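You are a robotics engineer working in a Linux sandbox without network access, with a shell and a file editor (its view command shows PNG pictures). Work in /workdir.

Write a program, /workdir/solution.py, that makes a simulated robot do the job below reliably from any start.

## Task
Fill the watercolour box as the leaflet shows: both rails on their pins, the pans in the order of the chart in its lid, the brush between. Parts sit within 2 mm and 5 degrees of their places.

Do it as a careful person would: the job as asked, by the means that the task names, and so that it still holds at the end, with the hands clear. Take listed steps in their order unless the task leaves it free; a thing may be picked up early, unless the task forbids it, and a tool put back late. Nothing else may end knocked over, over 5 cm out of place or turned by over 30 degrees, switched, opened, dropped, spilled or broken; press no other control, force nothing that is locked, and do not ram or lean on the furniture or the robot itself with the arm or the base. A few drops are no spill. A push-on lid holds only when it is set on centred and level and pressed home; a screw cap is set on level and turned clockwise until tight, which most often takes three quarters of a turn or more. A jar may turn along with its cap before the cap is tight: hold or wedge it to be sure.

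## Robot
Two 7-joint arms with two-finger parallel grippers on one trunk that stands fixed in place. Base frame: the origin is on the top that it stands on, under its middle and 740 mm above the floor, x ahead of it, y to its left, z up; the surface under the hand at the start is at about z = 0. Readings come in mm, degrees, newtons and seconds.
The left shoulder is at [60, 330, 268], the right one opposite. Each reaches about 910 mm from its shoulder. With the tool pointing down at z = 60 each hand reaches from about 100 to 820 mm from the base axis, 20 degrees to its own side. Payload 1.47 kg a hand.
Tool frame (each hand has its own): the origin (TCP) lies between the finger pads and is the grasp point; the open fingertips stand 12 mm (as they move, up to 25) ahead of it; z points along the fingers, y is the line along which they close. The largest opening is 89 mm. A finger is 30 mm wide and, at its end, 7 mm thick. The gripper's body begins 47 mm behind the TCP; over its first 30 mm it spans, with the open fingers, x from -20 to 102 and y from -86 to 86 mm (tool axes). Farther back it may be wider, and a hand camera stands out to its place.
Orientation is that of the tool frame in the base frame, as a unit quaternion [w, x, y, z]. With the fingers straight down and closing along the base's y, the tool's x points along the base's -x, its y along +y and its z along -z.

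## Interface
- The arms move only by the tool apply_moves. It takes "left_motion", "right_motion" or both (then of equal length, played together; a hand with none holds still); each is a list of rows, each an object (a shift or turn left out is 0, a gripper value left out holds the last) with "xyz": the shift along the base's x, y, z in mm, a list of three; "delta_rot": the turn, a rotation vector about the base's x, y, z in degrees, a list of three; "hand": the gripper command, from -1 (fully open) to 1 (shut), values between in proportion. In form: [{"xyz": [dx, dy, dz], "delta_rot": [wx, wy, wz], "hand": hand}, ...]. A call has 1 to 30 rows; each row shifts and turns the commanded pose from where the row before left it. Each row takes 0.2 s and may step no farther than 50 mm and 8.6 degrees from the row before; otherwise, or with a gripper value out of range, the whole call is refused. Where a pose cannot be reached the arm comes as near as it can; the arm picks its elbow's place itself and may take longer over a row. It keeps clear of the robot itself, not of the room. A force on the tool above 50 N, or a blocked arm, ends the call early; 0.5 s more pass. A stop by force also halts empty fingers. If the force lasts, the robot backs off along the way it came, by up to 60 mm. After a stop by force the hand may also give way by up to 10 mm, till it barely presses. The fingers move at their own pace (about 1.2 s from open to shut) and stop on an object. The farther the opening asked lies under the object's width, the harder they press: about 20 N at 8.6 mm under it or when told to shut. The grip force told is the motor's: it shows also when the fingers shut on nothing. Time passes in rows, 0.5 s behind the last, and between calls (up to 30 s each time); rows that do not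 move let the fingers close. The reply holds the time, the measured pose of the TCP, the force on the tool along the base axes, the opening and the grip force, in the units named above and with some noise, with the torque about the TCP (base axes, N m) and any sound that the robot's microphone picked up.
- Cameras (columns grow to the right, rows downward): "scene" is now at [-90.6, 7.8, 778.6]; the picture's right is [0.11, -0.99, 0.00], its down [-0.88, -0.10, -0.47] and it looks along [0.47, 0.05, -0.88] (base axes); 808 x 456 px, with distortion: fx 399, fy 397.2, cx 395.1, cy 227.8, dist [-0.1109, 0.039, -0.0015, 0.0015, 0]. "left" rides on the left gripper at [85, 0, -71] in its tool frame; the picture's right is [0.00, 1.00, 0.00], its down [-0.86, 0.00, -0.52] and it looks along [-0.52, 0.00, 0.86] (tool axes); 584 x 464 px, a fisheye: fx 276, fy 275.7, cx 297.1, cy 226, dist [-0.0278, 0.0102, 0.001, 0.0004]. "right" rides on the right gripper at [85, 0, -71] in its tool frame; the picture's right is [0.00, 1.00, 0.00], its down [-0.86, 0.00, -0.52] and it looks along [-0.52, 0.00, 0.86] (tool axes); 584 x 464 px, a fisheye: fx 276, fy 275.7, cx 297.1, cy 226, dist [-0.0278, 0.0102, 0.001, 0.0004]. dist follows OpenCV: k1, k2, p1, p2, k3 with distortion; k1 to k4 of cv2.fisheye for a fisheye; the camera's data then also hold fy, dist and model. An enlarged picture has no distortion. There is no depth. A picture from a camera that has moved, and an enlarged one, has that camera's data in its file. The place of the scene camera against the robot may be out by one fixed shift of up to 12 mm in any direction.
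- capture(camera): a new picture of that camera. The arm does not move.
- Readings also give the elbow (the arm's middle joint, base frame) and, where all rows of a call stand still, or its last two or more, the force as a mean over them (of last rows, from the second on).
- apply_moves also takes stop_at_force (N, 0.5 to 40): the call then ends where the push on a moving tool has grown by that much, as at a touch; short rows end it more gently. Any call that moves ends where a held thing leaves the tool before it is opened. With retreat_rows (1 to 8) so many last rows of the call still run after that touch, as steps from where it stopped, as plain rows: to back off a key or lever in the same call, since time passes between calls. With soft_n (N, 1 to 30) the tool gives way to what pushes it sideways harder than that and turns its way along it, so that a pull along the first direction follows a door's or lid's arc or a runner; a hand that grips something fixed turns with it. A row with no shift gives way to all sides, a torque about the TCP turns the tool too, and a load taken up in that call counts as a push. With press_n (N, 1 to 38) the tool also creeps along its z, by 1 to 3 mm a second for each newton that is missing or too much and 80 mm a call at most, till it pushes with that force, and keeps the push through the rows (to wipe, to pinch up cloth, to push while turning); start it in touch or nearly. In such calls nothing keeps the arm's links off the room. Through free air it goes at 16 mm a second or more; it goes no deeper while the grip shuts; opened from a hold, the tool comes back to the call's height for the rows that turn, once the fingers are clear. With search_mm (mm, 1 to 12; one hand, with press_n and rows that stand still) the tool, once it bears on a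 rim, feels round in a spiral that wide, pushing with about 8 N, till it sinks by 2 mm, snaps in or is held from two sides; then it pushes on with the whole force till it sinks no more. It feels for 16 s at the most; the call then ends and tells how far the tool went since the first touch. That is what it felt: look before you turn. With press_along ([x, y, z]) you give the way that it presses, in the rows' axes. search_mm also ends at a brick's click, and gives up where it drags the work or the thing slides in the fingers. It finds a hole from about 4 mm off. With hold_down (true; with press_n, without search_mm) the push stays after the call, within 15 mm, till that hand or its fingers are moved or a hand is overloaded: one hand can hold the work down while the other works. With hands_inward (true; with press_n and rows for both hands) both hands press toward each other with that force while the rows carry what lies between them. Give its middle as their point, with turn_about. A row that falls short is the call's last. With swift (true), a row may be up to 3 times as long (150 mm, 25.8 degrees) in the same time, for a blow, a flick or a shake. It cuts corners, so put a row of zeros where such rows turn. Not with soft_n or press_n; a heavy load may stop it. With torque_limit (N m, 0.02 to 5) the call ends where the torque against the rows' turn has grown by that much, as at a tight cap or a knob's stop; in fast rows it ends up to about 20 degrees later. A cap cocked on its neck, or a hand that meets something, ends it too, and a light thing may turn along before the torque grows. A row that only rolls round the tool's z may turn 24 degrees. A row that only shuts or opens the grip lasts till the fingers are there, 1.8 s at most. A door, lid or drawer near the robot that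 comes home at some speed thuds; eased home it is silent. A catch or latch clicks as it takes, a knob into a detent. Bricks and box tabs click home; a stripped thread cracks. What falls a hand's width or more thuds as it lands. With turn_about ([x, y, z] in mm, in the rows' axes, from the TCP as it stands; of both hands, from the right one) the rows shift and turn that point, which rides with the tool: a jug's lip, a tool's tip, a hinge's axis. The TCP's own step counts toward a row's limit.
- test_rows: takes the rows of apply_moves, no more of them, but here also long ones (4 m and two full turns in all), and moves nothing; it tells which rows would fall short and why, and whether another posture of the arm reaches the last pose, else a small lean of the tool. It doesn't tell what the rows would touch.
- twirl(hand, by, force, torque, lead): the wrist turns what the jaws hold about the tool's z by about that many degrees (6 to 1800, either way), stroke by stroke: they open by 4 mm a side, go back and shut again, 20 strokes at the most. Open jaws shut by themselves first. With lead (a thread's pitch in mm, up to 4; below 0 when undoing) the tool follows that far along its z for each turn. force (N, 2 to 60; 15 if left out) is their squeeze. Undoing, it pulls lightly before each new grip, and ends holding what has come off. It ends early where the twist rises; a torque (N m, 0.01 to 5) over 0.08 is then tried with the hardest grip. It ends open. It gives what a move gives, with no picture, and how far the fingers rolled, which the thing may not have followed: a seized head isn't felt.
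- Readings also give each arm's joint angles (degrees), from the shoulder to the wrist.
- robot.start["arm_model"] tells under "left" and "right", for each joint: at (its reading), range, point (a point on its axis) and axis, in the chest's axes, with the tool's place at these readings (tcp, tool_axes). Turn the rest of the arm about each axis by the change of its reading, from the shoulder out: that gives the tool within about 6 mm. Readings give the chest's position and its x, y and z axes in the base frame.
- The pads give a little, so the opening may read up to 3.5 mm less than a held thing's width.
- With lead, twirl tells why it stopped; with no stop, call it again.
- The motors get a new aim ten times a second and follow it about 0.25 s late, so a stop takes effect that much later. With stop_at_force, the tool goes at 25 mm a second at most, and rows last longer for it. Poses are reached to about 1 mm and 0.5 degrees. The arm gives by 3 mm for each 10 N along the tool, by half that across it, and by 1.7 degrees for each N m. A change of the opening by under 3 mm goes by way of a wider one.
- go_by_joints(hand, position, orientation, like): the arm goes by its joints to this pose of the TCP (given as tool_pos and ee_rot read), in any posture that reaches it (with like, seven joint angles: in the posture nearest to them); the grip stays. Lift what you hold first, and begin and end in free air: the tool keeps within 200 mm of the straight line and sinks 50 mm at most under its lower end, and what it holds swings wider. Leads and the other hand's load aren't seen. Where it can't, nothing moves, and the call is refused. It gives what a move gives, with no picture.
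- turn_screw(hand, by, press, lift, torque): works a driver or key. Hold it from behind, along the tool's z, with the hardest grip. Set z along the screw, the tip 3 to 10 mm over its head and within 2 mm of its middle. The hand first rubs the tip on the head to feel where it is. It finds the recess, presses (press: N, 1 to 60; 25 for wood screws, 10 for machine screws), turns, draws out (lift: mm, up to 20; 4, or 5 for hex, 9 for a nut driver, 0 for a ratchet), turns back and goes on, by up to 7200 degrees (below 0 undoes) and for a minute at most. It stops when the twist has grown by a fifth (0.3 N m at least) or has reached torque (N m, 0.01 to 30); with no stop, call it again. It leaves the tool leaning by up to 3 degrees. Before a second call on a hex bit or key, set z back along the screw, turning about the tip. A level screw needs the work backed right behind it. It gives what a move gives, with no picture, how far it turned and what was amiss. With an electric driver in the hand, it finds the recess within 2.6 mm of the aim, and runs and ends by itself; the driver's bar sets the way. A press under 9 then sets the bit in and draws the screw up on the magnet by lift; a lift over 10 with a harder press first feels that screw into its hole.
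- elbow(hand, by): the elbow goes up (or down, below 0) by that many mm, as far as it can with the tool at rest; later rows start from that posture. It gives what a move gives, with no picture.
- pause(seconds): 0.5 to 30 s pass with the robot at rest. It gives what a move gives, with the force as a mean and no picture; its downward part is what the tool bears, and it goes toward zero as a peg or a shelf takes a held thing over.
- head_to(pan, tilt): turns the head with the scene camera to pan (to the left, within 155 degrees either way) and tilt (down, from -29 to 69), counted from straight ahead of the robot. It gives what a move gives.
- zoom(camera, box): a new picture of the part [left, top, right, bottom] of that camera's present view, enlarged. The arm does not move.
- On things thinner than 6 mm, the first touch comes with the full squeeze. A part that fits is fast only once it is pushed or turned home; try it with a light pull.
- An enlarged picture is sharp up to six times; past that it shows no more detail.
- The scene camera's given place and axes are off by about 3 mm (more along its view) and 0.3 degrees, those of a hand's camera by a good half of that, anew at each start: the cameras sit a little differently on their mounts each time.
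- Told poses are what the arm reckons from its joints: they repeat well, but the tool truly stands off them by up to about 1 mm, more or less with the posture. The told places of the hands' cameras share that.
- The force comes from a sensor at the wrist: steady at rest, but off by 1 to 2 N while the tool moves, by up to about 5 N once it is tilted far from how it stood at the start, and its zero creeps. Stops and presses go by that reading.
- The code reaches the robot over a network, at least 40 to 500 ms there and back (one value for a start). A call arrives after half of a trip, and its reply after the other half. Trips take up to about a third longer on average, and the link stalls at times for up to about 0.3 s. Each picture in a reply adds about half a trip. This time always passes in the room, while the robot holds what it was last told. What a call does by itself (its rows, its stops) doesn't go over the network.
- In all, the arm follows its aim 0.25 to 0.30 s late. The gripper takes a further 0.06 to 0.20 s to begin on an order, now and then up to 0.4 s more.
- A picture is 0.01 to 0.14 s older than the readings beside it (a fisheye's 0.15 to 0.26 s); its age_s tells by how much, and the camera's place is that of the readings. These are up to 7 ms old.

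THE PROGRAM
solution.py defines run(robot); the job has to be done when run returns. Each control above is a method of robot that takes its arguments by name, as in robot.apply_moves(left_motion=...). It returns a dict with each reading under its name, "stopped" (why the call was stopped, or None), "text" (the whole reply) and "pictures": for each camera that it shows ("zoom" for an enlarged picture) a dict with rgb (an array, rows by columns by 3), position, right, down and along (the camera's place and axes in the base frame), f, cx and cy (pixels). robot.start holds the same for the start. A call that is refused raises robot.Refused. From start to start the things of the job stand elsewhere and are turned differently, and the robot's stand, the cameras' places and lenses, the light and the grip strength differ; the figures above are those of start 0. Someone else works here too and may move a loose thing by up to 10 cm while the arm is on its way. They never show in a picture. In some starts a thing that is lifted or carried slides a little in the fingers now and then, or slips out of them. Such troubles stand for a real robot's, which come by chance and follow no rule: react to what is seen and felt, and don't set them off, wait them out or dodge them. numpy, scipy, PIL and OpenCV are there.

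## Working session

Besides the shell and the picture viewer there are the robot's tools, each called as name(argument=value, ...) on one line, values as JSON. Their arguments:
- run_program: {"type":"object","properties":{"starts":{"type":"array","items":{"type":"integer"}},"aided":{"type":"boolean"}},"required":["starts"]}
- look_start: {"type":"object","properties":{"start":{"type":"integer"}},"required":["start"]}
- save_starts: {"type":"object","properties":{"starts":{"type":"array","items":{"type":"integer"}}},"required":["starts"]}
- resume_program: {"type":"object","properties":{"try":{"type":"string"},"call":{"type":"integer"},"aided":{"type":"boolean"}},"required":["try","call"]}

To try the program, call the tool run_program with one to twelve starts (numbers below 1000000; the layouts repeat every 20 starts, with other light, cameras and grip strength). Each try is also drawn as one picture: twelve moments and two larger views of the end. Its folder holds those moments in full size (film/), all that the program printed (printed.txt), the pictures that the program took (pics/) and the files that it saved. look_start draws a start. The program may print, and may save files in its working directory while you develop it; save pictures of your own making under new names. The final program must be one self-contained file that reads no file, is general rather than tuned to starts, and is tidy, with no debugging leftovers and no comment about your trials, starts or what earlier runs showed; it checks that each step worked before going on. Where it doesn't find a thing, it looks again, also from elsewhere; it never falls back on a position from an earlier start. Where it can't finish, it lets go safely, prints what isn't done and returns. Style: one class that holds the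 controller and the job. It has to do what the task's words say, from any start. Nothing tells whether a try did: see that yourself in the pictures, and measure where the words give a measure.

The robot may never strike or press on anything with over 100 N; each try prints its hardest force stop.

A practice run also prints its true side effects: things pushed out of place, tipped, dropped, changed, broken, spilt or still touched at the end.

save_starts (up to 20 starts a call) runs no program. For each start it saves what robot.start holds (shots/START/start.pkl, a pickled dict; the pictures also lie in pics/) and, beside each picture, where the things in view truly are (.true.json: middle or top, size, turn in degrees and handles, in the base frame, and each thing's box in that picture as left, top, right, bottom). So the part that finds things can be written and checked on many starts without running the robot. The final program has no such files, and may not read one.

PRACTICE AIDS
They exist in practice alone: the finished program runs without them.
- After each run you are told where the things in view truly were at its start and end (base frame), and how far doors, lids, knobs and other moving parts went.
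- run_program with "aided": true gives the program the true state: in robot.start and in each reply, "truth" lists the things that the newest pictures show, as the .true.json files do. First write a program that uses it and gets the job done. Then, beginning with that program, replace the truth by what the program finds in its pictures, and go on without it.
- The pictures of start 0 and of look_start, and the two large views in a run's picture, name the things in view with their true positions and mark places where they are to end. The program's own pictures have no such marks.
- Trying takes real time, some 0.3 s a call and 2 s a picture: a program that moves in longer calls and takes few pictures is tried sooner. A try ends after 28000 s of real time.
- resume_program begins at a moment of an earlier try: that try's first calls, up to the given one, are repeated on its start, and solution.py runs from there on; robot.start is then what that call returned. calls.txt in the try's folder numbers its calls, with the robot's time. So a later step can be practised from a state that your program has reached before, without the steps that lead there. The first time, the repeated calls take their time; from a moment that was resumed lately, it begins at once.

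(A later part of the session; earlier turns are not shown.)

run_program(starts=[0], aided=true)

```text
start 0: the program ran to its end; ended at 21 s after 23 calls; force stops 0; side effects: none; picture: runs/003_start0/film.png
truly, at the start (base frame, mm): watercolour box middle [308.0, 77.0, 10.0], turned -101.0 degrees; pan rail middle [435.0, 263.0, 4.0], turned -90.0 degrees; pan rail middle [437.0, -171.0, 4.0], turned -93.0 degrees; yellow paint pan middle [333.0, 311.0, 7.0], turned -85.0 degrees; orange paint pan middle [358.0, -72.0, 7.0], turned -117.0 degrees; red paint pan middle [306.0, -177.0, 7.0], turned -115.0 degrees; pink paint pan middle [167.0, 141.0, 7.0], turned -117.0 degrees; purple paint pan middle [374.0, 262.0, 7.0], turned -176.0 degrees; blue paint pan middle [147.0, 19.0, 7.0], turned -78.0 degrees; teal paint pan middle [210.0, -150.0, 7.0], turned -114.0 degrees; green paint pan middle [305.0, 253.0, 7.0], turned -62.0 degrees; beige paint pan middle [224.0, 227.0, 7.0], turned -97.0 degrees; brown paint pan middle [285.0, -128.0, 7.0], turned -84.0 degrees; grey paint pan middle [280.0, 304.0, 7.0], turned -64.0 degrees; black paint pan middle [377.0, -179.0, 7.0], turned -53.0 degrees; travel brush middle [497.0, 236.0, 17.0], turned -101.0 degrees
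truly, at the end (base frame, mm): watercolour box middle [308.0, 77.0, 10.0], turned -101.0 degrees; pan rail middle [435.0, 263.0, 4.0], turned -90.0 degrees; pan rail middle [437.0, -171.0, 4.0], turned -93.0 degrees; yellow paint pan middle [333.0, 311.0, 7.0], turned -85.0 degrees; orange paint pan middle [358.0, -72.0, 7.0], turned -117.0 degrees; red paint pan middle [306.0, -177.0, 7.0], turned -115.0 degrees; pink paint pan middle [167.0, 141.0, 7.0], turned -117.0 degrees; purple paint pan middle [374.0, 262.0, 7.0], turned -176.0 degrees; blue paint pan middle [147.0, 19.0, 7.0], turned -78.0 degrees; teal paint pan middle [210.0, -150.0, 7.0], turned -114.0 degrees; green paint pan middle [305.0, 253.0, 7.0], turned -62.0 degrees; beige paint pan middle [224.0, 227.0, 7.0], turned -97.0 degrees; brown paint pan middle [285.0, -128.0, 7.0], turned -84.0 degrees; grey paint pan middle [280.0, 304.0, 7.0], turned -64.0 degrees; black paint pan middle [377.0, -179.0, 7.0], turned -53.0 degrees; travel brush middle [497.0, 236.0, 17.0], turned -101.0 degrees
 -0.0, 268.2]
chest axes: [[1.0, 0.0, 0.0], [0.0, 1.0, 0.0], [0.0, 0.0, 1.0]]
head pan, tilt: [6.4, 62.1] dict_keys([])
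time_s: 17.0
left_tool_pos: [473.2, 436.0, 250.8]
left_ee_rot: [-0.001, 0.001, 1.0, 0.0]
left_ft_force: [-0.4, -0.2, -0.2]
left_moment: [0.03, -0.05, 0.01]
left_opening: 88.8
left_grip_force: 0.1
left_joint angles: [-84.9, -21.9, 62.8, 122.0, 20.6, 69.7, 148.5]
left_elbow: [98.9, 239.2, 549.1]
right_tool_pos: [305.5, -177.4, 50.5]
right_ee_rot: [0.001, 0.028, 1.0, 0.002]
right_ft_force: [-0.1, 0.4, -0.2]
right_moment: [-0.07, -0.02, 0.0]
right_opening: 88.8
right_grip_force: 0.1
right_joint angles: [21.2, -13.1, 12.1, 165.4, 6.1, 27.4, -149.3]
right_elbow: [40.9, -326.0, 565.1]
right joints allow a turn about the tool's z of: [360.0, -30.0]
chest position: [-0.1, -0.0, 268.2]
chest axes: [[1.0, -0.0001, 0.0], [0.0001, 1.0, 0.0], [0.0, 0.0, 1.0]]
head pan, tilt: [6.4, 62.1] dict_keys([])
time_s: 19.6
left_tool_pos: [496.5, 236.1, 99.4]
left_ee_rot: [0.0, 0.095, 0.995, 0.0]
left_ft_force: [-0.2, 0.3, -0.1]
left_moment: [-0.03, -0.03, 0.0]
left_opening: 88.8
left_grip_force: 0.1
left_joint angles: [-95.3, -24.6, 105.4, 130.3, 32.7, 47.7, 157.3]
left_elbow: [123.0, 201.0, 529.0]
right_tool_pos: [305.3, -177.5, 50.5]
right_ee_rot: [0.0, 0.028, 1.0, 0.002]
right_ft_force: [0.1, 0.2, -0.4]
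right_moment: [-0.04, 0.01, 0.0]
right_opening: 88.8
right_grip_force: 0.1
right_joint angles: [21.2, -13.1, 12.0, 165.4, 6.2, 27.4, -149.3]
right_elbow: [40.9, -326.0, 565.1]
left joints allow a turn about the tool's z of: [350.0, -30.0]
chest position: [-0.1, -0.0, 268.2]
chest axes: [[1.0, -0.0001, 0.0], [0.0001, 1.0, 0.0], [0.0, 0.0, 1.0]]
head pan, tilt: [6.4, 62.1] dict_keys([])
time_s: 20.9
left_tool_pos: [496.9, 236.4, 59.4]
left_ee_rot: [0.0, 0.095, 0.995, -0.001]
left_ft_force: [-0.5, -0.3, -0.2]
left_moment: [0.04, -0.07, 0.01]
left_opening: 88.8
left_grip_force: 0.0
left_joint angles: [-102.8, -29.1, 114.4, 131.0, 40.1, 43.5, 152.5]
left_elbow: [142.2, 182.9, 514.0]
right_tool_pos: [305.3, -177.5, 50.4]
right_ee_rot: [0.0, 0.028, 1.0, 0.002]
right_ft_force: [0.1, 0.3, -0.4]
right_moment: [-0.04, 0.01, 0.0]
right_opening: 88.8
right_grip_force: 0.0
right_joint angles: [21.2, -13.1, 12.0, 165.4, 6.2, 27.4, -149.3]
right_elbow: [40.9, -326.0, 565.1]
left joints allow a turn about the tool's z of: [350.0, -40.0]
chest position: [-0.1, -0.0, 268.2]
chest axes: [[1.0, 0.0, 0.0], [0.0, 1.0, 0.0], [0.0, 0.0, 1.0]]
head pan, tilt: [6.4, 62.1] dict_keys([])
```

```bash
cd /workdir; ls -R runs/003_start0; cat runs/003_start0/calls.txt | cut -c1-150; grep -v -E "^(left|right|chest|head)" runs/003_start0/printed.txt | cut -c1-700; grep -E "right_(tool|joint|ee)" runs/003_start0/printed.txt
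```

```text
runs/003_start0:
calls.txt
film
film.png
pics
printed.txt
solution.py

runs/003_start0/film:
00_0s.png
01_0s.png
02_8s.png
03_8s.png
04_8s.png
05_14s.png
06_14s.png
07_20s.png
08_20s.png
09_20s.png
10_21s.png
11_21s.png

runs/003_start0/pics:
000_left.json
000_left.png
000_right.json
000_right.png
000_scene.json
000_scene.png
002_zoom.json
002_zoom.png
003_zoom.json
003_zoom.png
004_zoom.json
004_zoom.png
005_zoom.json
005_zoom.png
006_zoom.json
006_zoom.png
007_zoom.json
007_zoom.png
008_zoom.json
008_zoom.png
009_zoom.json
009_zoom.png
012_right.json
012_right.png
013_zoom.json
013_zoom.png
015_zoom.json
015_zoom.png
020_zoom.json
020_zoom.png
022_zoom.json
022_zoom.png
026_zoom.json
026_zoom.png
1 2.1 s apply_moves
2 2.2 s zoom
3 2.4 s zoom
4 2.7 s zoom
5 2.9 s zoom
6 3.1 s zoom
7 3.3 s zoom
8 3.6 s zoom
9 3.8 s zoom
10 7.8 s apply_moves
11 7.9 s capture
12 8.4 s zoom
13 9.5 s apply_moves
14 9.7 s zoom
15 11.7 s apply_moves
16 14.0 s apply_moves
17 15.1 s apply_moves
18 15.2 s zoom
19 17.0 s apply_moves
20 17.1 s zoom
21 19.6 s apply_moves
22 20.9 s apply_moves
23 21.0 s zoom
[{'name': 'watercolour box', 'centre': [308.0, 77.0, 10.0], 'size': [190.0, 134.0, 20.0], 'yaw': -101.0, 'tilt': 0, 'foot_top_z': [0.0, 20.0]}, {'name': 'pan rail', 'centre': [435.0, 263.0, 4.0], 'size': [172.0, 39.0, 8.0], 'yaw': -90.0, 'tilt': 0, 'foot_top_z': [0.0, 8.0]}, {'name': 'pan rail', 'centre': [437.0, -171.0, 4.0], 'size': [172.0, 39.0, 8.0], 'yaw': -93.0, 'tilt': 0, 'foot_top_z': [0.0, 8.0]}, {'name': 'yellow paint pan', 'centre': [333.0, 311.0, 7.0], 'size': [20.0, 32.0, 13.0], 'yaw': -85.0, 'tilt': 0, 'foot_top_z': [0.0, 13.0]}, {'name': 'orange paint pan', 'centre': [358.0, -72.0, 7.0], 'size': [20.0, 32.0, 13.0], 'yaw': -117.0, 'tilt': 0, 'foot_top_z': [0.0, 13.0]},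 {'name':
time_s: 2.1
2.69 times; it has an f, cx and cy of its own
{'position': array([-90.6,   7.7, 778.6]), 'right': array([ 0.1108, -0.9938,  0.    ]), 'down': array([-0.8782, -0.098 , -0.4681]), 'along': array([ 0.4652,  0.0519, -0.8837]), 'f': 1072.4, 'cx': 376.8, 'cy': 638.8, 'age_s': 0.039} (455, 808, 3)
time_s: 7.8
taken
{'position': array([225.1,  92.1, 192. ]), 'right': array([0.1932, 0.9812, 0.0041]), 'down': array([ 0.8383, -0.1673,  0.519 ]), 'along': array([ 0.51  , -0.0968, -0.8547]), 'f': 395.2, 'cx': 284.3, 'cy': 411.5, 'age_s': 0.249} (584, 584, 3)
time_s: 9.5
time_s: 11.7
time_s: 14.0
time_s: 15.1
time_s: 17.0
time_s: 19.6
time_s: 20.9
right_tool_pos: [399.8, -300.2, 279.9]
right_ee_rot: [0.001, 0.0, 1.0, 0.001]
right_joint angles: [16.4, -27.3, -9.5, 133.9, -4.4, 73.0, -170.8]
right_tool_pos: [308.7, 76.5, 121.3]
right_ee_rot: [0.001, 0.098, 0.995, 0.002]
right_joint angles: [36.3, 9.9, 22.8, 124.6, -5.4, 46.1, -106.3]
right_tool_pos: [308.1, 76.2, 61.6]
right_ee_rot: [0.001, 0.098, 0.995, 0.002]
right_joint angles: [37.3, 17.2, 21.4, 126.8, -10.3, 37.3, -102.8]
right_tool_pos: [308.1, 77.0, 121.0]
right_ee_rot: [0.001, 0.098, 0.995, 0.002]
right_joint angles: [35.5, 10.1, 23.7, 124.5, -5.7, 46.1, -106.0]
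right_tool_pos: [436.9, -171.5, 120.3]
right_ee_rot: [-0.001, 0.027, 1.0, 0.003]
right_joint angles: [15.4, -2.2, 7.3, 138.9, 0.8, 43.3, -154.8]
right_tool_pos: [436.4, -171.0, 50.4]
right_ee_rot: [-0.001, 0.028, 1.0, 0.001]
right_joint angles: [15.3, 7.6, 7.3, 141.6, -1.6, 30.9, -152.8]
right_tool_pos: [305.5, -177.4, 50.5]
right_ee_rot: [0.001, 0.028, 1.0, 0.002]
right_joint angles: [21.2, -13.1, 12.1, 165.4, 6.1, 27.4, -149.3]
right_tool_pos: [305.3, -177.5, 50.5]
right_ee_rot: [0.0, 0.028, 1.0, 0.002]
right_joint angles: [21.2, -13.1, 12.0, 165.4, 6.2, 27.4, -149.3]
right_tool_pos: [305.3, -177.5, 50.4]
right_ee_rot: [0.0, 0.028, 1.0, 0.002]
right_joint angles: [21.2, -13.1, 12.0, 165.4, 6.2, 27.4, -149.3]
```

View /workdir/runs/003_start0/pics/002_zoom.png

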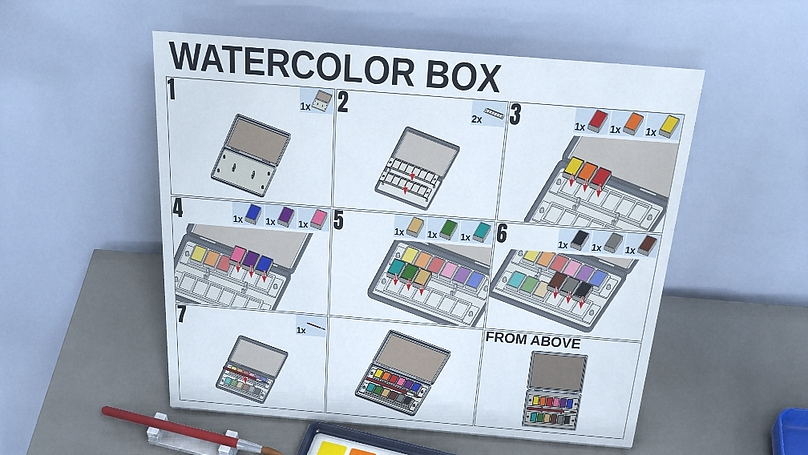

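```bash
cd /workdir; python3 -c "
import cv2,numpy as np
d='runs/003_start0/pics/'
I=[cv2.imread(d+f'{i:03d}_zoom.png') for i in range(3,9)]
print([i.shape for i in I])
cv2.imwrite('m0.png',np.vstack([np.hstack(I[2*i:2*i+2]) for i in range(3)]))
"
```

```text
[(455, 808, 3), (455, 808, 3), (455, 808, 3), (455, 808, 3), (455, 808, 3), (455, 808, 3)]
```

View /workdir/m0.png

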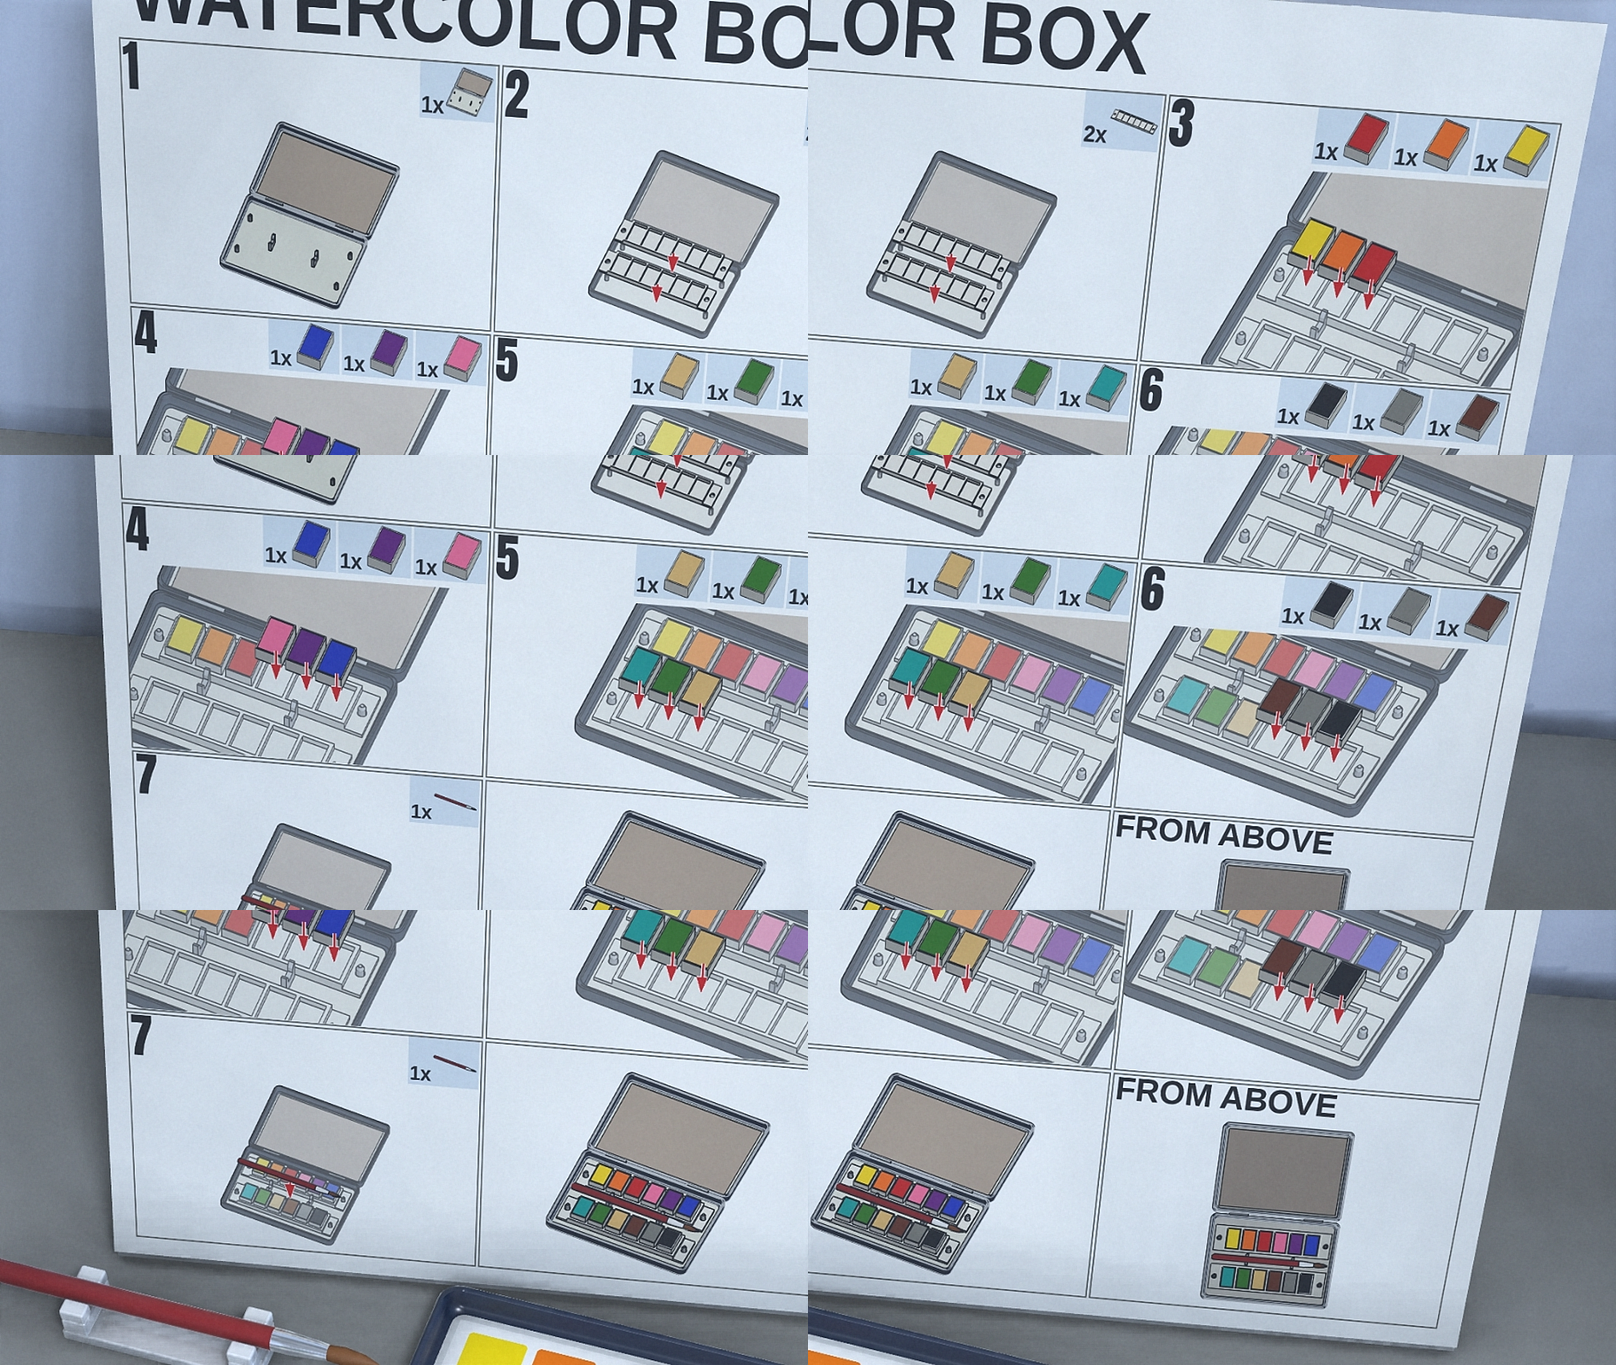

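```bash
cd /workdir; python3 -c "
import cv2,numpy as np
d='runs/003_start0/pics/'
I=[cv2.imread(d+f'{i:03d}_zoom.png') for i in (13,15,20,22,26)]
I.append(cv2.copyMakeBorder(cv2.imread(d+'012_right.png'),0,120,0,0,0))
print([i.shape for i in I])
cv2.imwrite('m0.png',np.vstack([np.hstack(I[3*i:3*i+3]) for i in range(2)]))
"
```

```text
[(584, 584, 3), (584, 584, 3), (584, 584, 3), (584, 584, 3), (584, 584, 3), (584, 584, 3)]
```

View /workdir/m0.png

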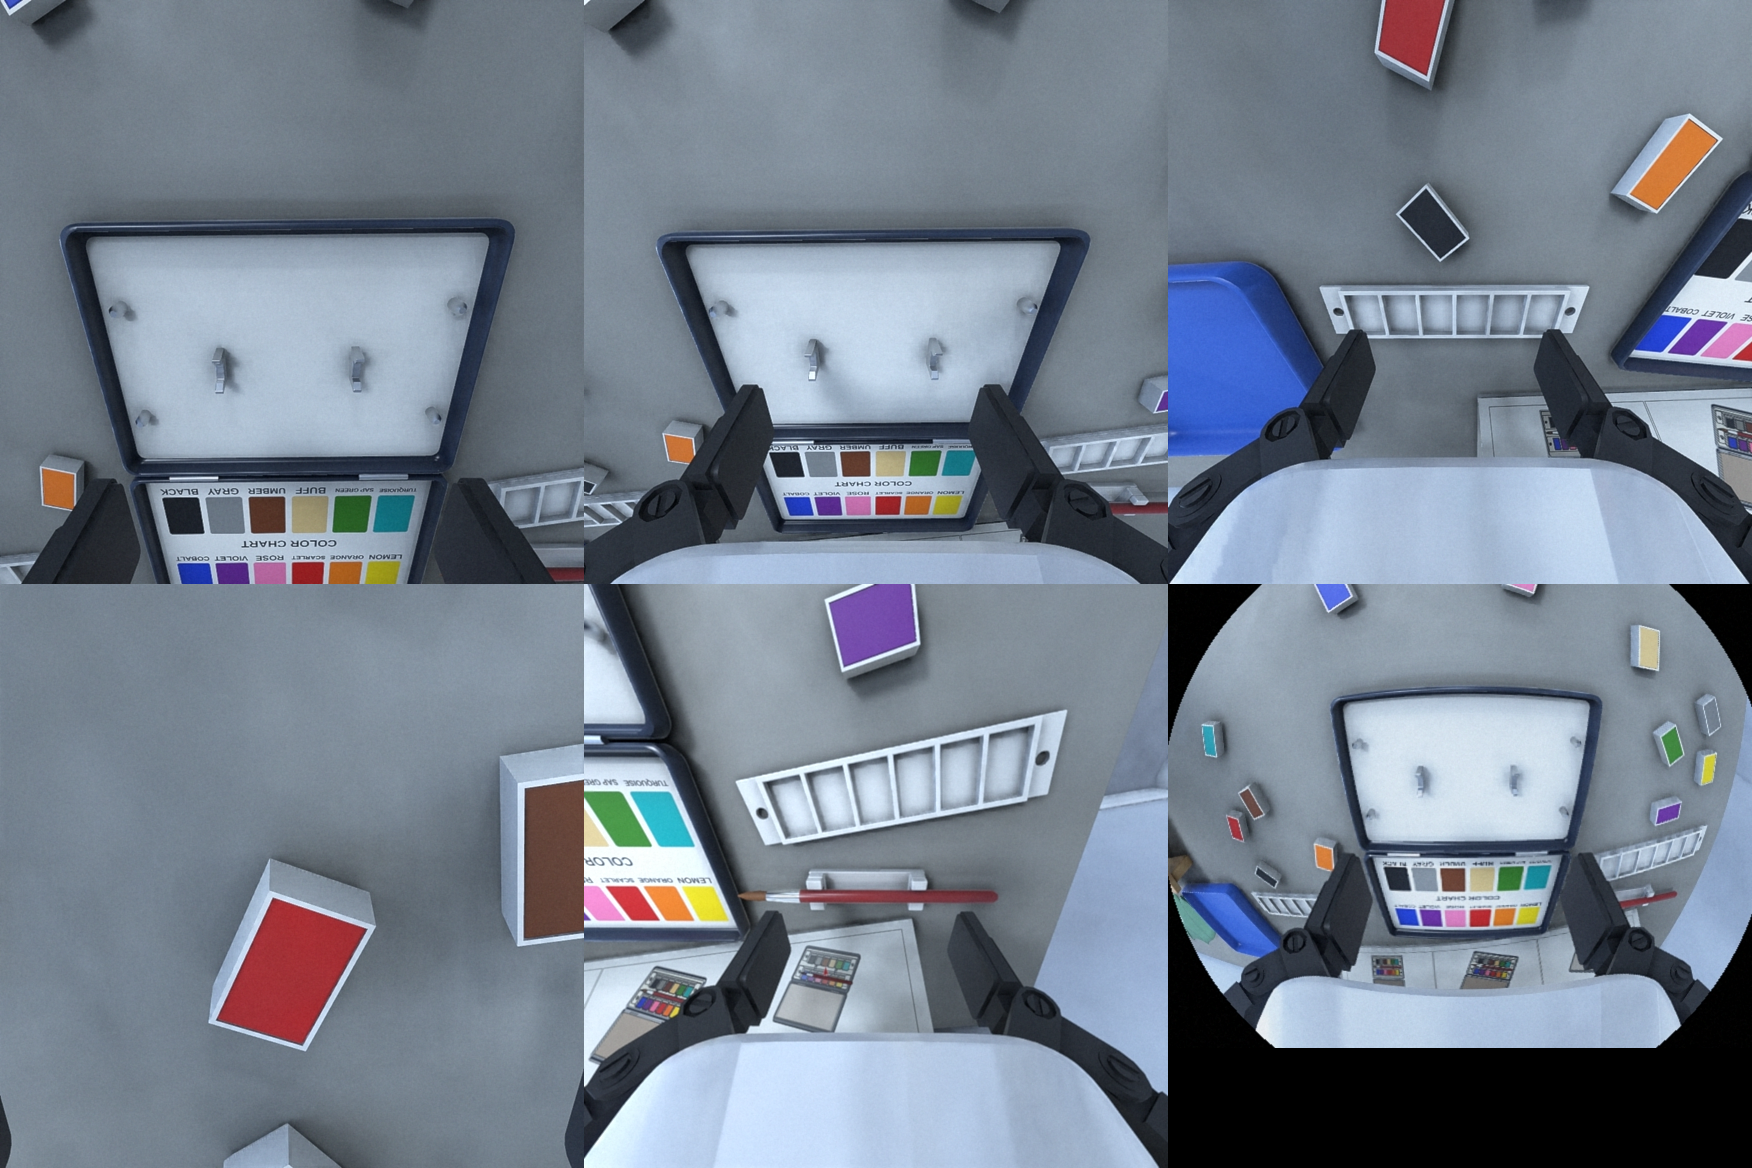

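View /workdir/runs/003_start0/pics/009_zoom.png

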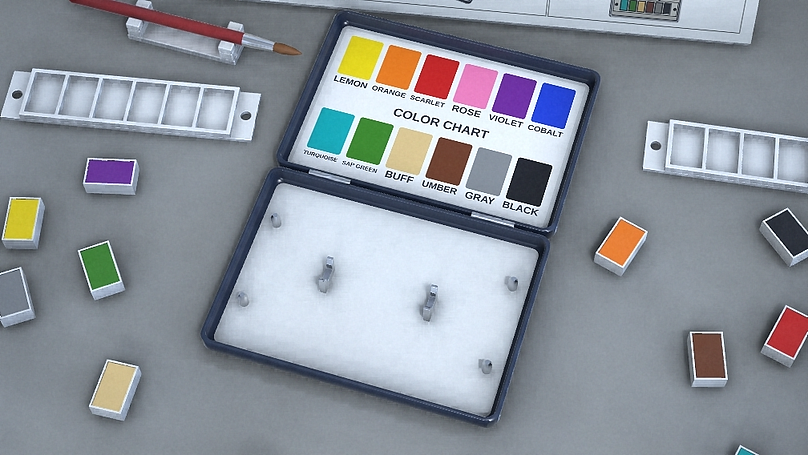

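View /workdir/runs/003_start0/film.png

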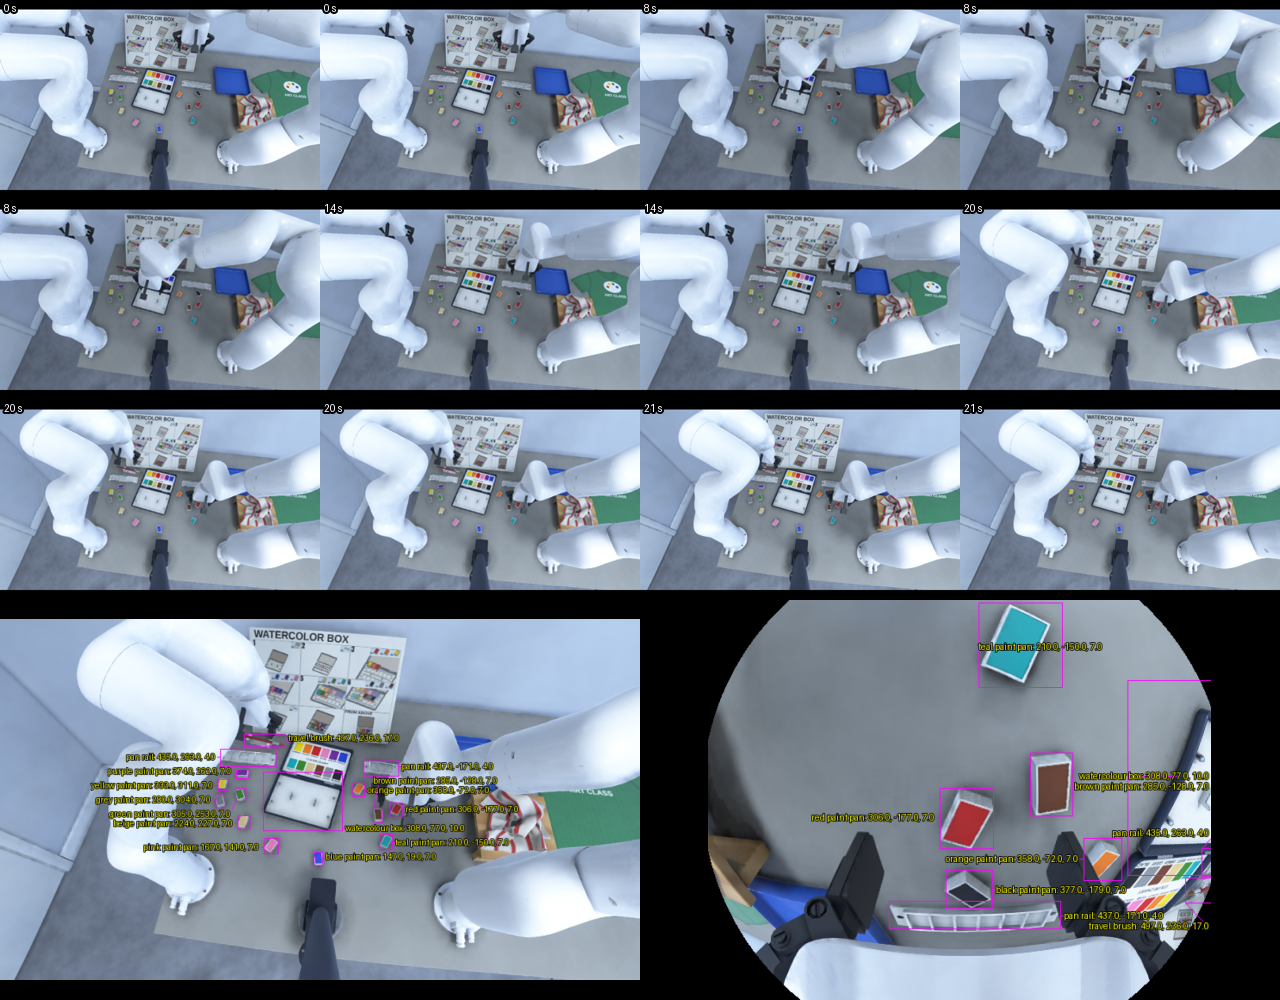

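```bash
cd /workdir; cat > base.py <<'E'
import numpy as np, pickle, cv2
from scipy.spatial.transform import Rotation as Rot
def q2R(q): return Rot.from_quat([q[1],q[2],q[3],q[0]]).as_matrix()
def Rz(a): return Rot.from_euler('z',a,degrees=True).as_matrix()
def down(yaw,pitch=0):
    return Rz(yaw)@Rot.from_euler('y',pitch,degrees=True).as_matrix()@np.diag([-1.,1,-1])
def axes(c): return np.array([c['right'],c['down'],c['along']],float)
def proj(c,P):
    q=(np.atleast_2d(P)-np.array(c['position']))@axes(c).T
    x=q[:,:2]/q[:,2:]
    m=c.get('model'); r=np.linalg.norm(x,axis=1,keepdims=True)+1e-12
    if m=='fisheye':
        k=c['dist'];t=np.arctan(r); x=x/r*t*(1+k[0]*t**2+k[1]*t**4+k[2]*t**6+k[3]*t**8)
    elif m=='radial':
        k=c['dist'];a,b=x[:,:1],x[:,1:];g=1+k[0]*r**2+k[1]*r**4+k[4]*r**6
        x=np.hstack([a*g+2*k[2]*a*b+k[3]*(r*r+2*a*a),b*g+k[2]*(r*r+2*b*b)+2*k[3]*a*b])
    return x*[c['f'],c.get('fy',c['f'])]+[c['cx'],c['cy']]
class C:
    def __init__(s,r):
        s.r=r; s.last=r.start; s.log=[]
        s.p={h:np.array(r.start[h+'_tool_pos']) for h in('left','right')}
        s.R={h:q2R(r.start[h+'_ee_rot']) for h in('left','right')}
        s.cam={}
        for h in s.p:
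            c=r.start['pictures'][h]
            s.cam[h]=dict({k:v for k,v in c.items() if k!='rgb'},t=s.R[h].T@(c['position']-s.p[h]),A=axes(c)@s.R[h])
    def go(s,h,p,R=None,step=35,hand=None,still=0,**k):
        R=s.R[h] if R is None else R
        d=np.array(p)-s.p[h]; w=Rot.from_matrix(R@s.R[h].T).as_rotvec(degrees=True)
        n=int(max(1,np.ceil(np.linalg.norm(d)/step),np.ceil(np.linalg.norm(w)/8)))
        rows=[dict(xyz=list(d/n),delta_rot=list(w/n)) for _ in range(n)]+[dict(xyz=[0,0,0])]*still
        if hand is not None: rows[0]['hand']=hand
        o=s.r.apply_moves(**{h+'_motion':rows},**k); s.last=o
        s.p[h]=np.array(p,float); s.R[h]=R
        if o['stopped']: print('STOP',o['stopped'])
        return o
    def zoom(s,h,P,rad,tag=''):
        c=dict(s.cam[h]); R=q2R(s.last[h+'_ee_rot']); c['position']=np.array(s.last[h+'_tool_pos'])+R@c['t']
        c['right'],c['down'],c['along']=c['A']@R.T
        u=proj(c,P)[0]; r=rad/np.linalg.norm(P-c['position'])*c['f']
        b=[max(0,u[0]-r),max(0,u[1]-r),min(583,u[0]+r),min(463,u[1]+r)]
        o=s.r.zoom(camera=h,box=[int(round(x)) for x in b])
        s.log.append(dict(o['pictures']['zoom'],tag=tag,hand=h,tcp=s.last[h+'_tool_pos'],q=s.last[h+'_ee_rot']))
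        return o
    def save(s): pickle.dump(s.log,open('log.pkl','wb'))
E
cat base.py > solution.py; cat >> solution.py <<'E'
def run(robot):
    c=C(robot)
    B=np.array([308,77,0.]); RB=Rz(-101)
    def bp(x,y,z): return B+RB@np.array([x,y,z])
    h='right'
    c.go(h,[400,-100,200])
    for yaw in (-11,-101,-191,-281):
        c.go(h,bp(0,0,140),down(yaw+45) if yaw<-20 else None)
        c.go(h,bp(0,0,140),down(yaw),still=1)
        print(c.last['right_joint angles'],c.last['right_tool_pos'])
        c.zoom(h,bp(0,0,10),100,'box')
        if yaw>-110:
            for P in (bp(80,33,5),bp(-80,-33,5),bp(35,0,8)):
                c.go(h,P+[0,0,55],still=1)
                c.zoom(h,P,22,'detail')
            c.go(h,bp(0,0,140))
    for yaw in (-191,-101): c.go(h,bp(0,0,140),down(yaw))
    B=np.array([437,-171,0.]); RB=Rz(-93)
    c.go(h,bp(0,0,140),down(-93))
    for yaw in (-93,-3):
        c.go(h,bp(0,0,100),down(yaw),still=1)
        c.zoom(h,bp(0,0,4),85,'rail')
        for P in (bp(68,0,4),bp(0,0,4)):
            c.go(h,P+[0,0,50],still=1)
            c.zoom(h,P,28,'raild')
        c.go(h,bp(0,0,100))
    P=np.array([306,-177,7.])
    c.go(h,P+[0,0,100],down(-25))
    for yaw in (-25,-115):
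        c.go(h,P+[0,0,50],down(yaw),still=1)
        c.zoom(h,P,22,'pan')
    c.go(h,[360,-125,60],down(-90))
    c.go(h,[220,-60,60],down(-90))
    for g in (-1,-0.5,0,0.15,0.3,0.6,0.8,1):
        o=robot.apply_moves(right_motion=[dict(hand=g)]); op=o['right_opening']
        c.go(h,[220,-60,30])
        o=c.go(h,[220,-60,8],step=1.5,stop_at_force=2)
        print(g,op,o['right_tool_pos'],o['right_ft_force'])
        o=robot.pause(seconds=0.5); print('   ',o['right_tool_pos'],o['right_ft_force'])
        if g==0: print(o['text'])
        c.p[h]=np.array(o['right_tool_pos'])
        o=c.go(h,[220,-60,35],still=1); print('   ',o['right_tool_pos'],o['right_ft_force'])
    h='left'
    B=np.array([497,236,0.]); RB=Rz(-101)
    c.go(h,bp(0,0,120),down(-11))
    for yaw in (-11,-101):
        c.go(h,bp(0,0,120),down(yaw),still=1)
        c.zoom(h,bp(0,0,12),85,'brush')
        c.go(h,bp(-20,0,70),down(yaw),still=1)
        c.zoom(h,bp(-20,0,10),40,'brush')
        c.go(h,bp(0,0,120))
    c.save()
E
```

```text
(no output)
```

run_program(starts=[0], aided=true)

```text
start 0: the program ran to its end; ended at 131 s after 102 calls; force stops 0; side effects: none; picture: runs/004_start0/film.png
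truly, at the start (base frame, mm): watercolour box middle [308.0, 77.0, 10.0], turned -101.0 degrees; pan rail middle [435.0, 263.0, 4.0], turned -90.0 degrees; pan rail middle [437.0, -171.0, 4.0], turned -93.0 degrees; yellow paint pan middle [333.0, 311.0, 7.0], turned -85.0 degrees; orange paint pan middle [358.0, -72.0, 7.0], turned -117.0 degrees; red paint pan middle [306.0, -177.0, 7.0], turned -115.0 degrees; pink paint pan middle [167.0, 141.0, 7.0], turned -117.0 degrees; purple paint pan middle [374.0, 262.0, 7.0], turned -176.0 degrees; blue paint pan middle [147.0, 19.0, 7.0], turned -78.0 degrees; teal paint pan middle [210.0, -150.0, 7.0], turned -114.0 degrees; green paint pan middle [305.0, 253.0, 7.0], turned -62.0 degrees; beige paint pan middle [224.0, 227.0, 7.0], turned -97.0 degrees; brown paint pan middle [285.0, -128.0, 7.0], turned -84.0 degrees; grey paint pan middle [280.0, 304.0, 7.0], turned -64.0 degrees; black paint pan middle [377.0, -179.0, 7.0], turned -53.0 degrees; travel brush middle [497.0, 236.0, 17.0], turned -101.0 degrees
truly, at the end (base frame, mm): watercolour box middle [308.0, 77.0, 10.0], turned -101.0 degrees; pan rail middle [435.0, 263.0, 4.0], turned -90.0 degrees; pan rail middle [437.0, -171.0, 4.0], turned -93.0 degrees; yellow paint pan middle [333.0, 311.0, 7.0], turned -85.0 degrees; orange paint pan middle [358.0, -72.0, 7.0], turned -117.0 degrees; red paint pan middle [306.0, -177.0, 7.0], turned -115.0 degrees; pink paint pan middle [167.0, 141.0, 7.0], turned -117.0 degrees; purple paint pan middle [374.0, 262.0, 7.0], turned -176.0 degrees; blue paint pan middle [147.0, 19.0, 7.0], turned -78.0 degrees; teal paint pan middle [210.0, -150.0, 7.0], turned -114.0 degrees; green paint pan middle [305.0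, 253.0, 7.0], turned -62.0 degrees; beige paint pan middle [224.0, 227.0, 7.0], turned -97.0 degrees; brown paint pan middle [285.0, -128.0, 7.0], turned -84.0 degrees; grey paint pan middle [280.0, 304.0, 7.0], turned -64.0 degrees; black paint pan middle [377.0, -179.0, 7.0], turned -53.0 degrees; travel brush middle [497.0, 236.0, 17.0], turned -101.0 degrees
much as was asked; the commanded pose now lies on the row's line, as far along as the tool got
0 44.0 [220.4, -60.4, 24.1] [-0.1, 0.4, 0.0]
    [220.3, -60.4, 24.1] [0.1, 0.4, 0.0]
time_s: 86.7
left_tool_pos: [473.1, 436.2, 250.8]
left_ee_rot: [-0.001, 0.001, 1.0, 0.0]
left_ft_force: [-0.3, -0.1, 0.2]
left_mean force: [-0.32, -0.21, 0.21]
left_moment: [0.02, -0.05, 0.01]
left_opening: 88.8
left_grip_force: 0.2
left_joint angles: [-84.9, -21.8, 62.7, 122.0, 20.6, 69.7, 148.5]
left_elbow: [99.0, 239.1, 549.2]
right_tool_pos: [220.3, -60.4, 24.1]
right_ee_rot: [-0.001, 0.707, 0.707, 0.001]
right_ft_force: [0.1, 0.4, 0.0]
right_mean force: [0.08, 0.45, -0.11]
right_moment: [-0.04, -0.01, 0.01]
right_opening: 44.0
right_grip_force: 0.9
right_joint angles: [20.9, -2.5, 39.4, 161.0, 4.7, 21.0, -34.1]
right_elbow: [73.9, -289.1, 563.1]
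chest position: [-0.1, -0.0, 268.2]
chest axes: [[1.0, 0.0, 0.0], [0.0, 1.0, 0.0], [0.0, 0.0, 1.0]]
head pan, tilt: [6.4, 62.1]
    [219.6, -60.2, 35.3] [0.4, 0.5, -0.1]
STOP stopped in row 6 (right hand): the force on the tool changed by as much as was asked; the commanded pose now lies on the row's line, as far along as the tool got
0.15 38.1 [220.2, -60.0, 24.4] [0.4, 0.1, 0.3]
    [220.2, -60.1, 24.4] [0.5, 0.1, 0.3]
    [219.5, -60.0, 35.5] [-0.3, 0.3, -0.4]
STOP stopped in row 5 (right hand): the force on the tool changed by as much as was asked; the commanded pose now lies on the row's line, as far along as the tool got
0.3 30.7 [219.8, -60.0, 25.2] [-0.1, -0.2, -0.5]
    [219.8, -59.9, 25.3] [-0.2, 0.0, -0.6]
    [219.6, -60.2, 34.5] [-0.1, 0.1, -0.2]
STOP stopped in row 5 (right hand): the force on the tool changed by as much as was asked; the commanded pose now lies on the row's line, as far along as the tool got
0.6 18.1 [219.8, -59.9, 25.5] [0.1, 0.3, -0.1]
    [219.8, -59.9, 25.5] [0.0, 0.1, -0.2]
    [219.6, -60.5, 34.6] [-0.1, -0.1, -0.4]
STOP stopped in row 5 (right hand): the force on the tool changed by as much as was asked; the commanded pose now lies on the row's line, as far along as the tool got
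0.8 8.1 [220.1, -60.1, 25.2] [0.2, 0.3, 0.1]
    [220.0, -60.2, 25.2] [0.1, 0.3, 0.1]
    [219.8, -60.2, 34.9] [0.0, 0.3, -0.2]
STOP stopped in row 6 (right hand): the force on the tool changed by as much as was asked; the commanded pose now lies on the row's line, as far along as the tool got
1 0.0 [220.1, -59.9, 24.6] [0.3, 0.1, 0.0]
    [220.1, -59.9, 24.6] [0.2, 0.0, -0.1]
    [219.5, -60.2, 35.2] [0.0, -0.1, -0.4]
```

```bash
cd /workdir; head -20 runs/004_start0/printed.txt | cut -c1-200; cat > mont.py <<'E'
import sys,pickle,cv2,numpy as np
def mont(I,n=3,out='m0.png',s=1):
    I=[cv2.resize(i,None,fx=s,fy=s,interpolation=cv2.INTER_AREA) if s!=1 else i for i in I]
    H=max(i.shape[0] for i in I);W=max(i.shape[1] for i in I)
    I=[cv2.copyMakeBorder(i,0,H-i.shape[0],0,W-i.shape[1],0) for i in I]
    while len(I)%n: I.append(I[0]*0)
    cv2.imwrite(out,np.vstack([np.hstack(I[k:k+n]) for k in range(0,len(I),n)])[:,:,::-1])
E
python3 -c "
from mont import *
L=pickle.load(open('runs/004_start0/log.pkl','rb'))
print([(i,l['tag'],l['f']) for i,l in enumerate(L)])
mont([L[i]['rgb'] for i in (1,2,3,5,6,7)]);mont([L[i]['rgb'] for i in (11,12,14,15,16,17)],out='m1.png');mont([L[i]['rgb'] for i in (18,19,20,21)],2,out='m2.png')
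"
```

```text
[39.5, 8.1, 19.7, 123.1, -3.6, 49.3, -107.6] [308.3, 77.6, 139.8]
[43.8, 7.8, 15.2, 123.1, -2.5, 49.3, -18.6] [307.8, 77.4, 140.0]
[49.6, 7.5, 9.2, 123.3, -1.4, 49.3, 70.8] [307.6, 76.6, 140.2]
[54.2, 7.3, 4.6, 123.5, -0.6, 49.0, 160.1] [307.3, 76.7, 140.3]
STOP stopped in row 15 (right hand): the force on the tool changed by as much as was asked; the commanded pose now lies on the row's line, as far along as the tool got
-1 88.8 [219.4, -58.9, 12.6] [0.1, -0.1, -0.1]
    [219.4, -58.9, 12.6] [0.1, -0.2, -0.3]
    [219.6, -60.8, 34.5] [0.3, 0.0, -0.8]
STOP stopped in row 9 (right hand): the force on the tool changed by as much as was asked; the commanded pose now lies on the row's line, as far along as the tool got
-0.5 67.0 [220.1, -59.9, 19.8] [0.2, 0.3, 0.1]
    [220.0, -60.0, 19.8] [0.2, 0.3, 0.2]
    [219.8, -60.6, 35.2] [0.1, 0.1, -0.4]
STOP stopped in row 6 (right hand): the force on the tool changed by as much as was asked; the commanded pose now lies on the row's line, as far along as the tool got
0 44.0 [220.4, -60.4, 24.1] [-0.1, 0.4, 0.0]
    [220.3, -60.4, 24.1] [0.1, 0.4, 0.0]
time_s: 86.7
left_tool_pos: [473.1, 436.2, 250.8]
left_ee_rot: [-0.001, 0.001, 1.0, 0.0]
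left_ft_force: [-0.3, -0.1, 0.2]
left_mean force: [-0.32, -0.21, 0.21]
[(0, 'box', 500.8), (1, 'detail', 1977.3), (2, 'detail', 1967.7), (3, 'detail', 1974.1), (4, 'box', 501.9), (5, 'detail', 1974.1), (6, 'detail', 1970.9), (7, 'detail', 1974.1), (8, 'box', 499.6), (9, 'box', 500.8), (10, 'rail', 529.3), (11, 'raild', 1493.3), (12, 'raild', 1493.3), (13, 'rail', 530.2), (14, 'raild', 1493.3), (15, 'raild', 1491.5), (16, 'pan', 1942.7), (17, 'pan', 1918.3), (18, 'brush', 559.9), (19, 'brush', 1079.7), (20, 'brush', 562.8), (21, 'brush', 1073.0)]
```

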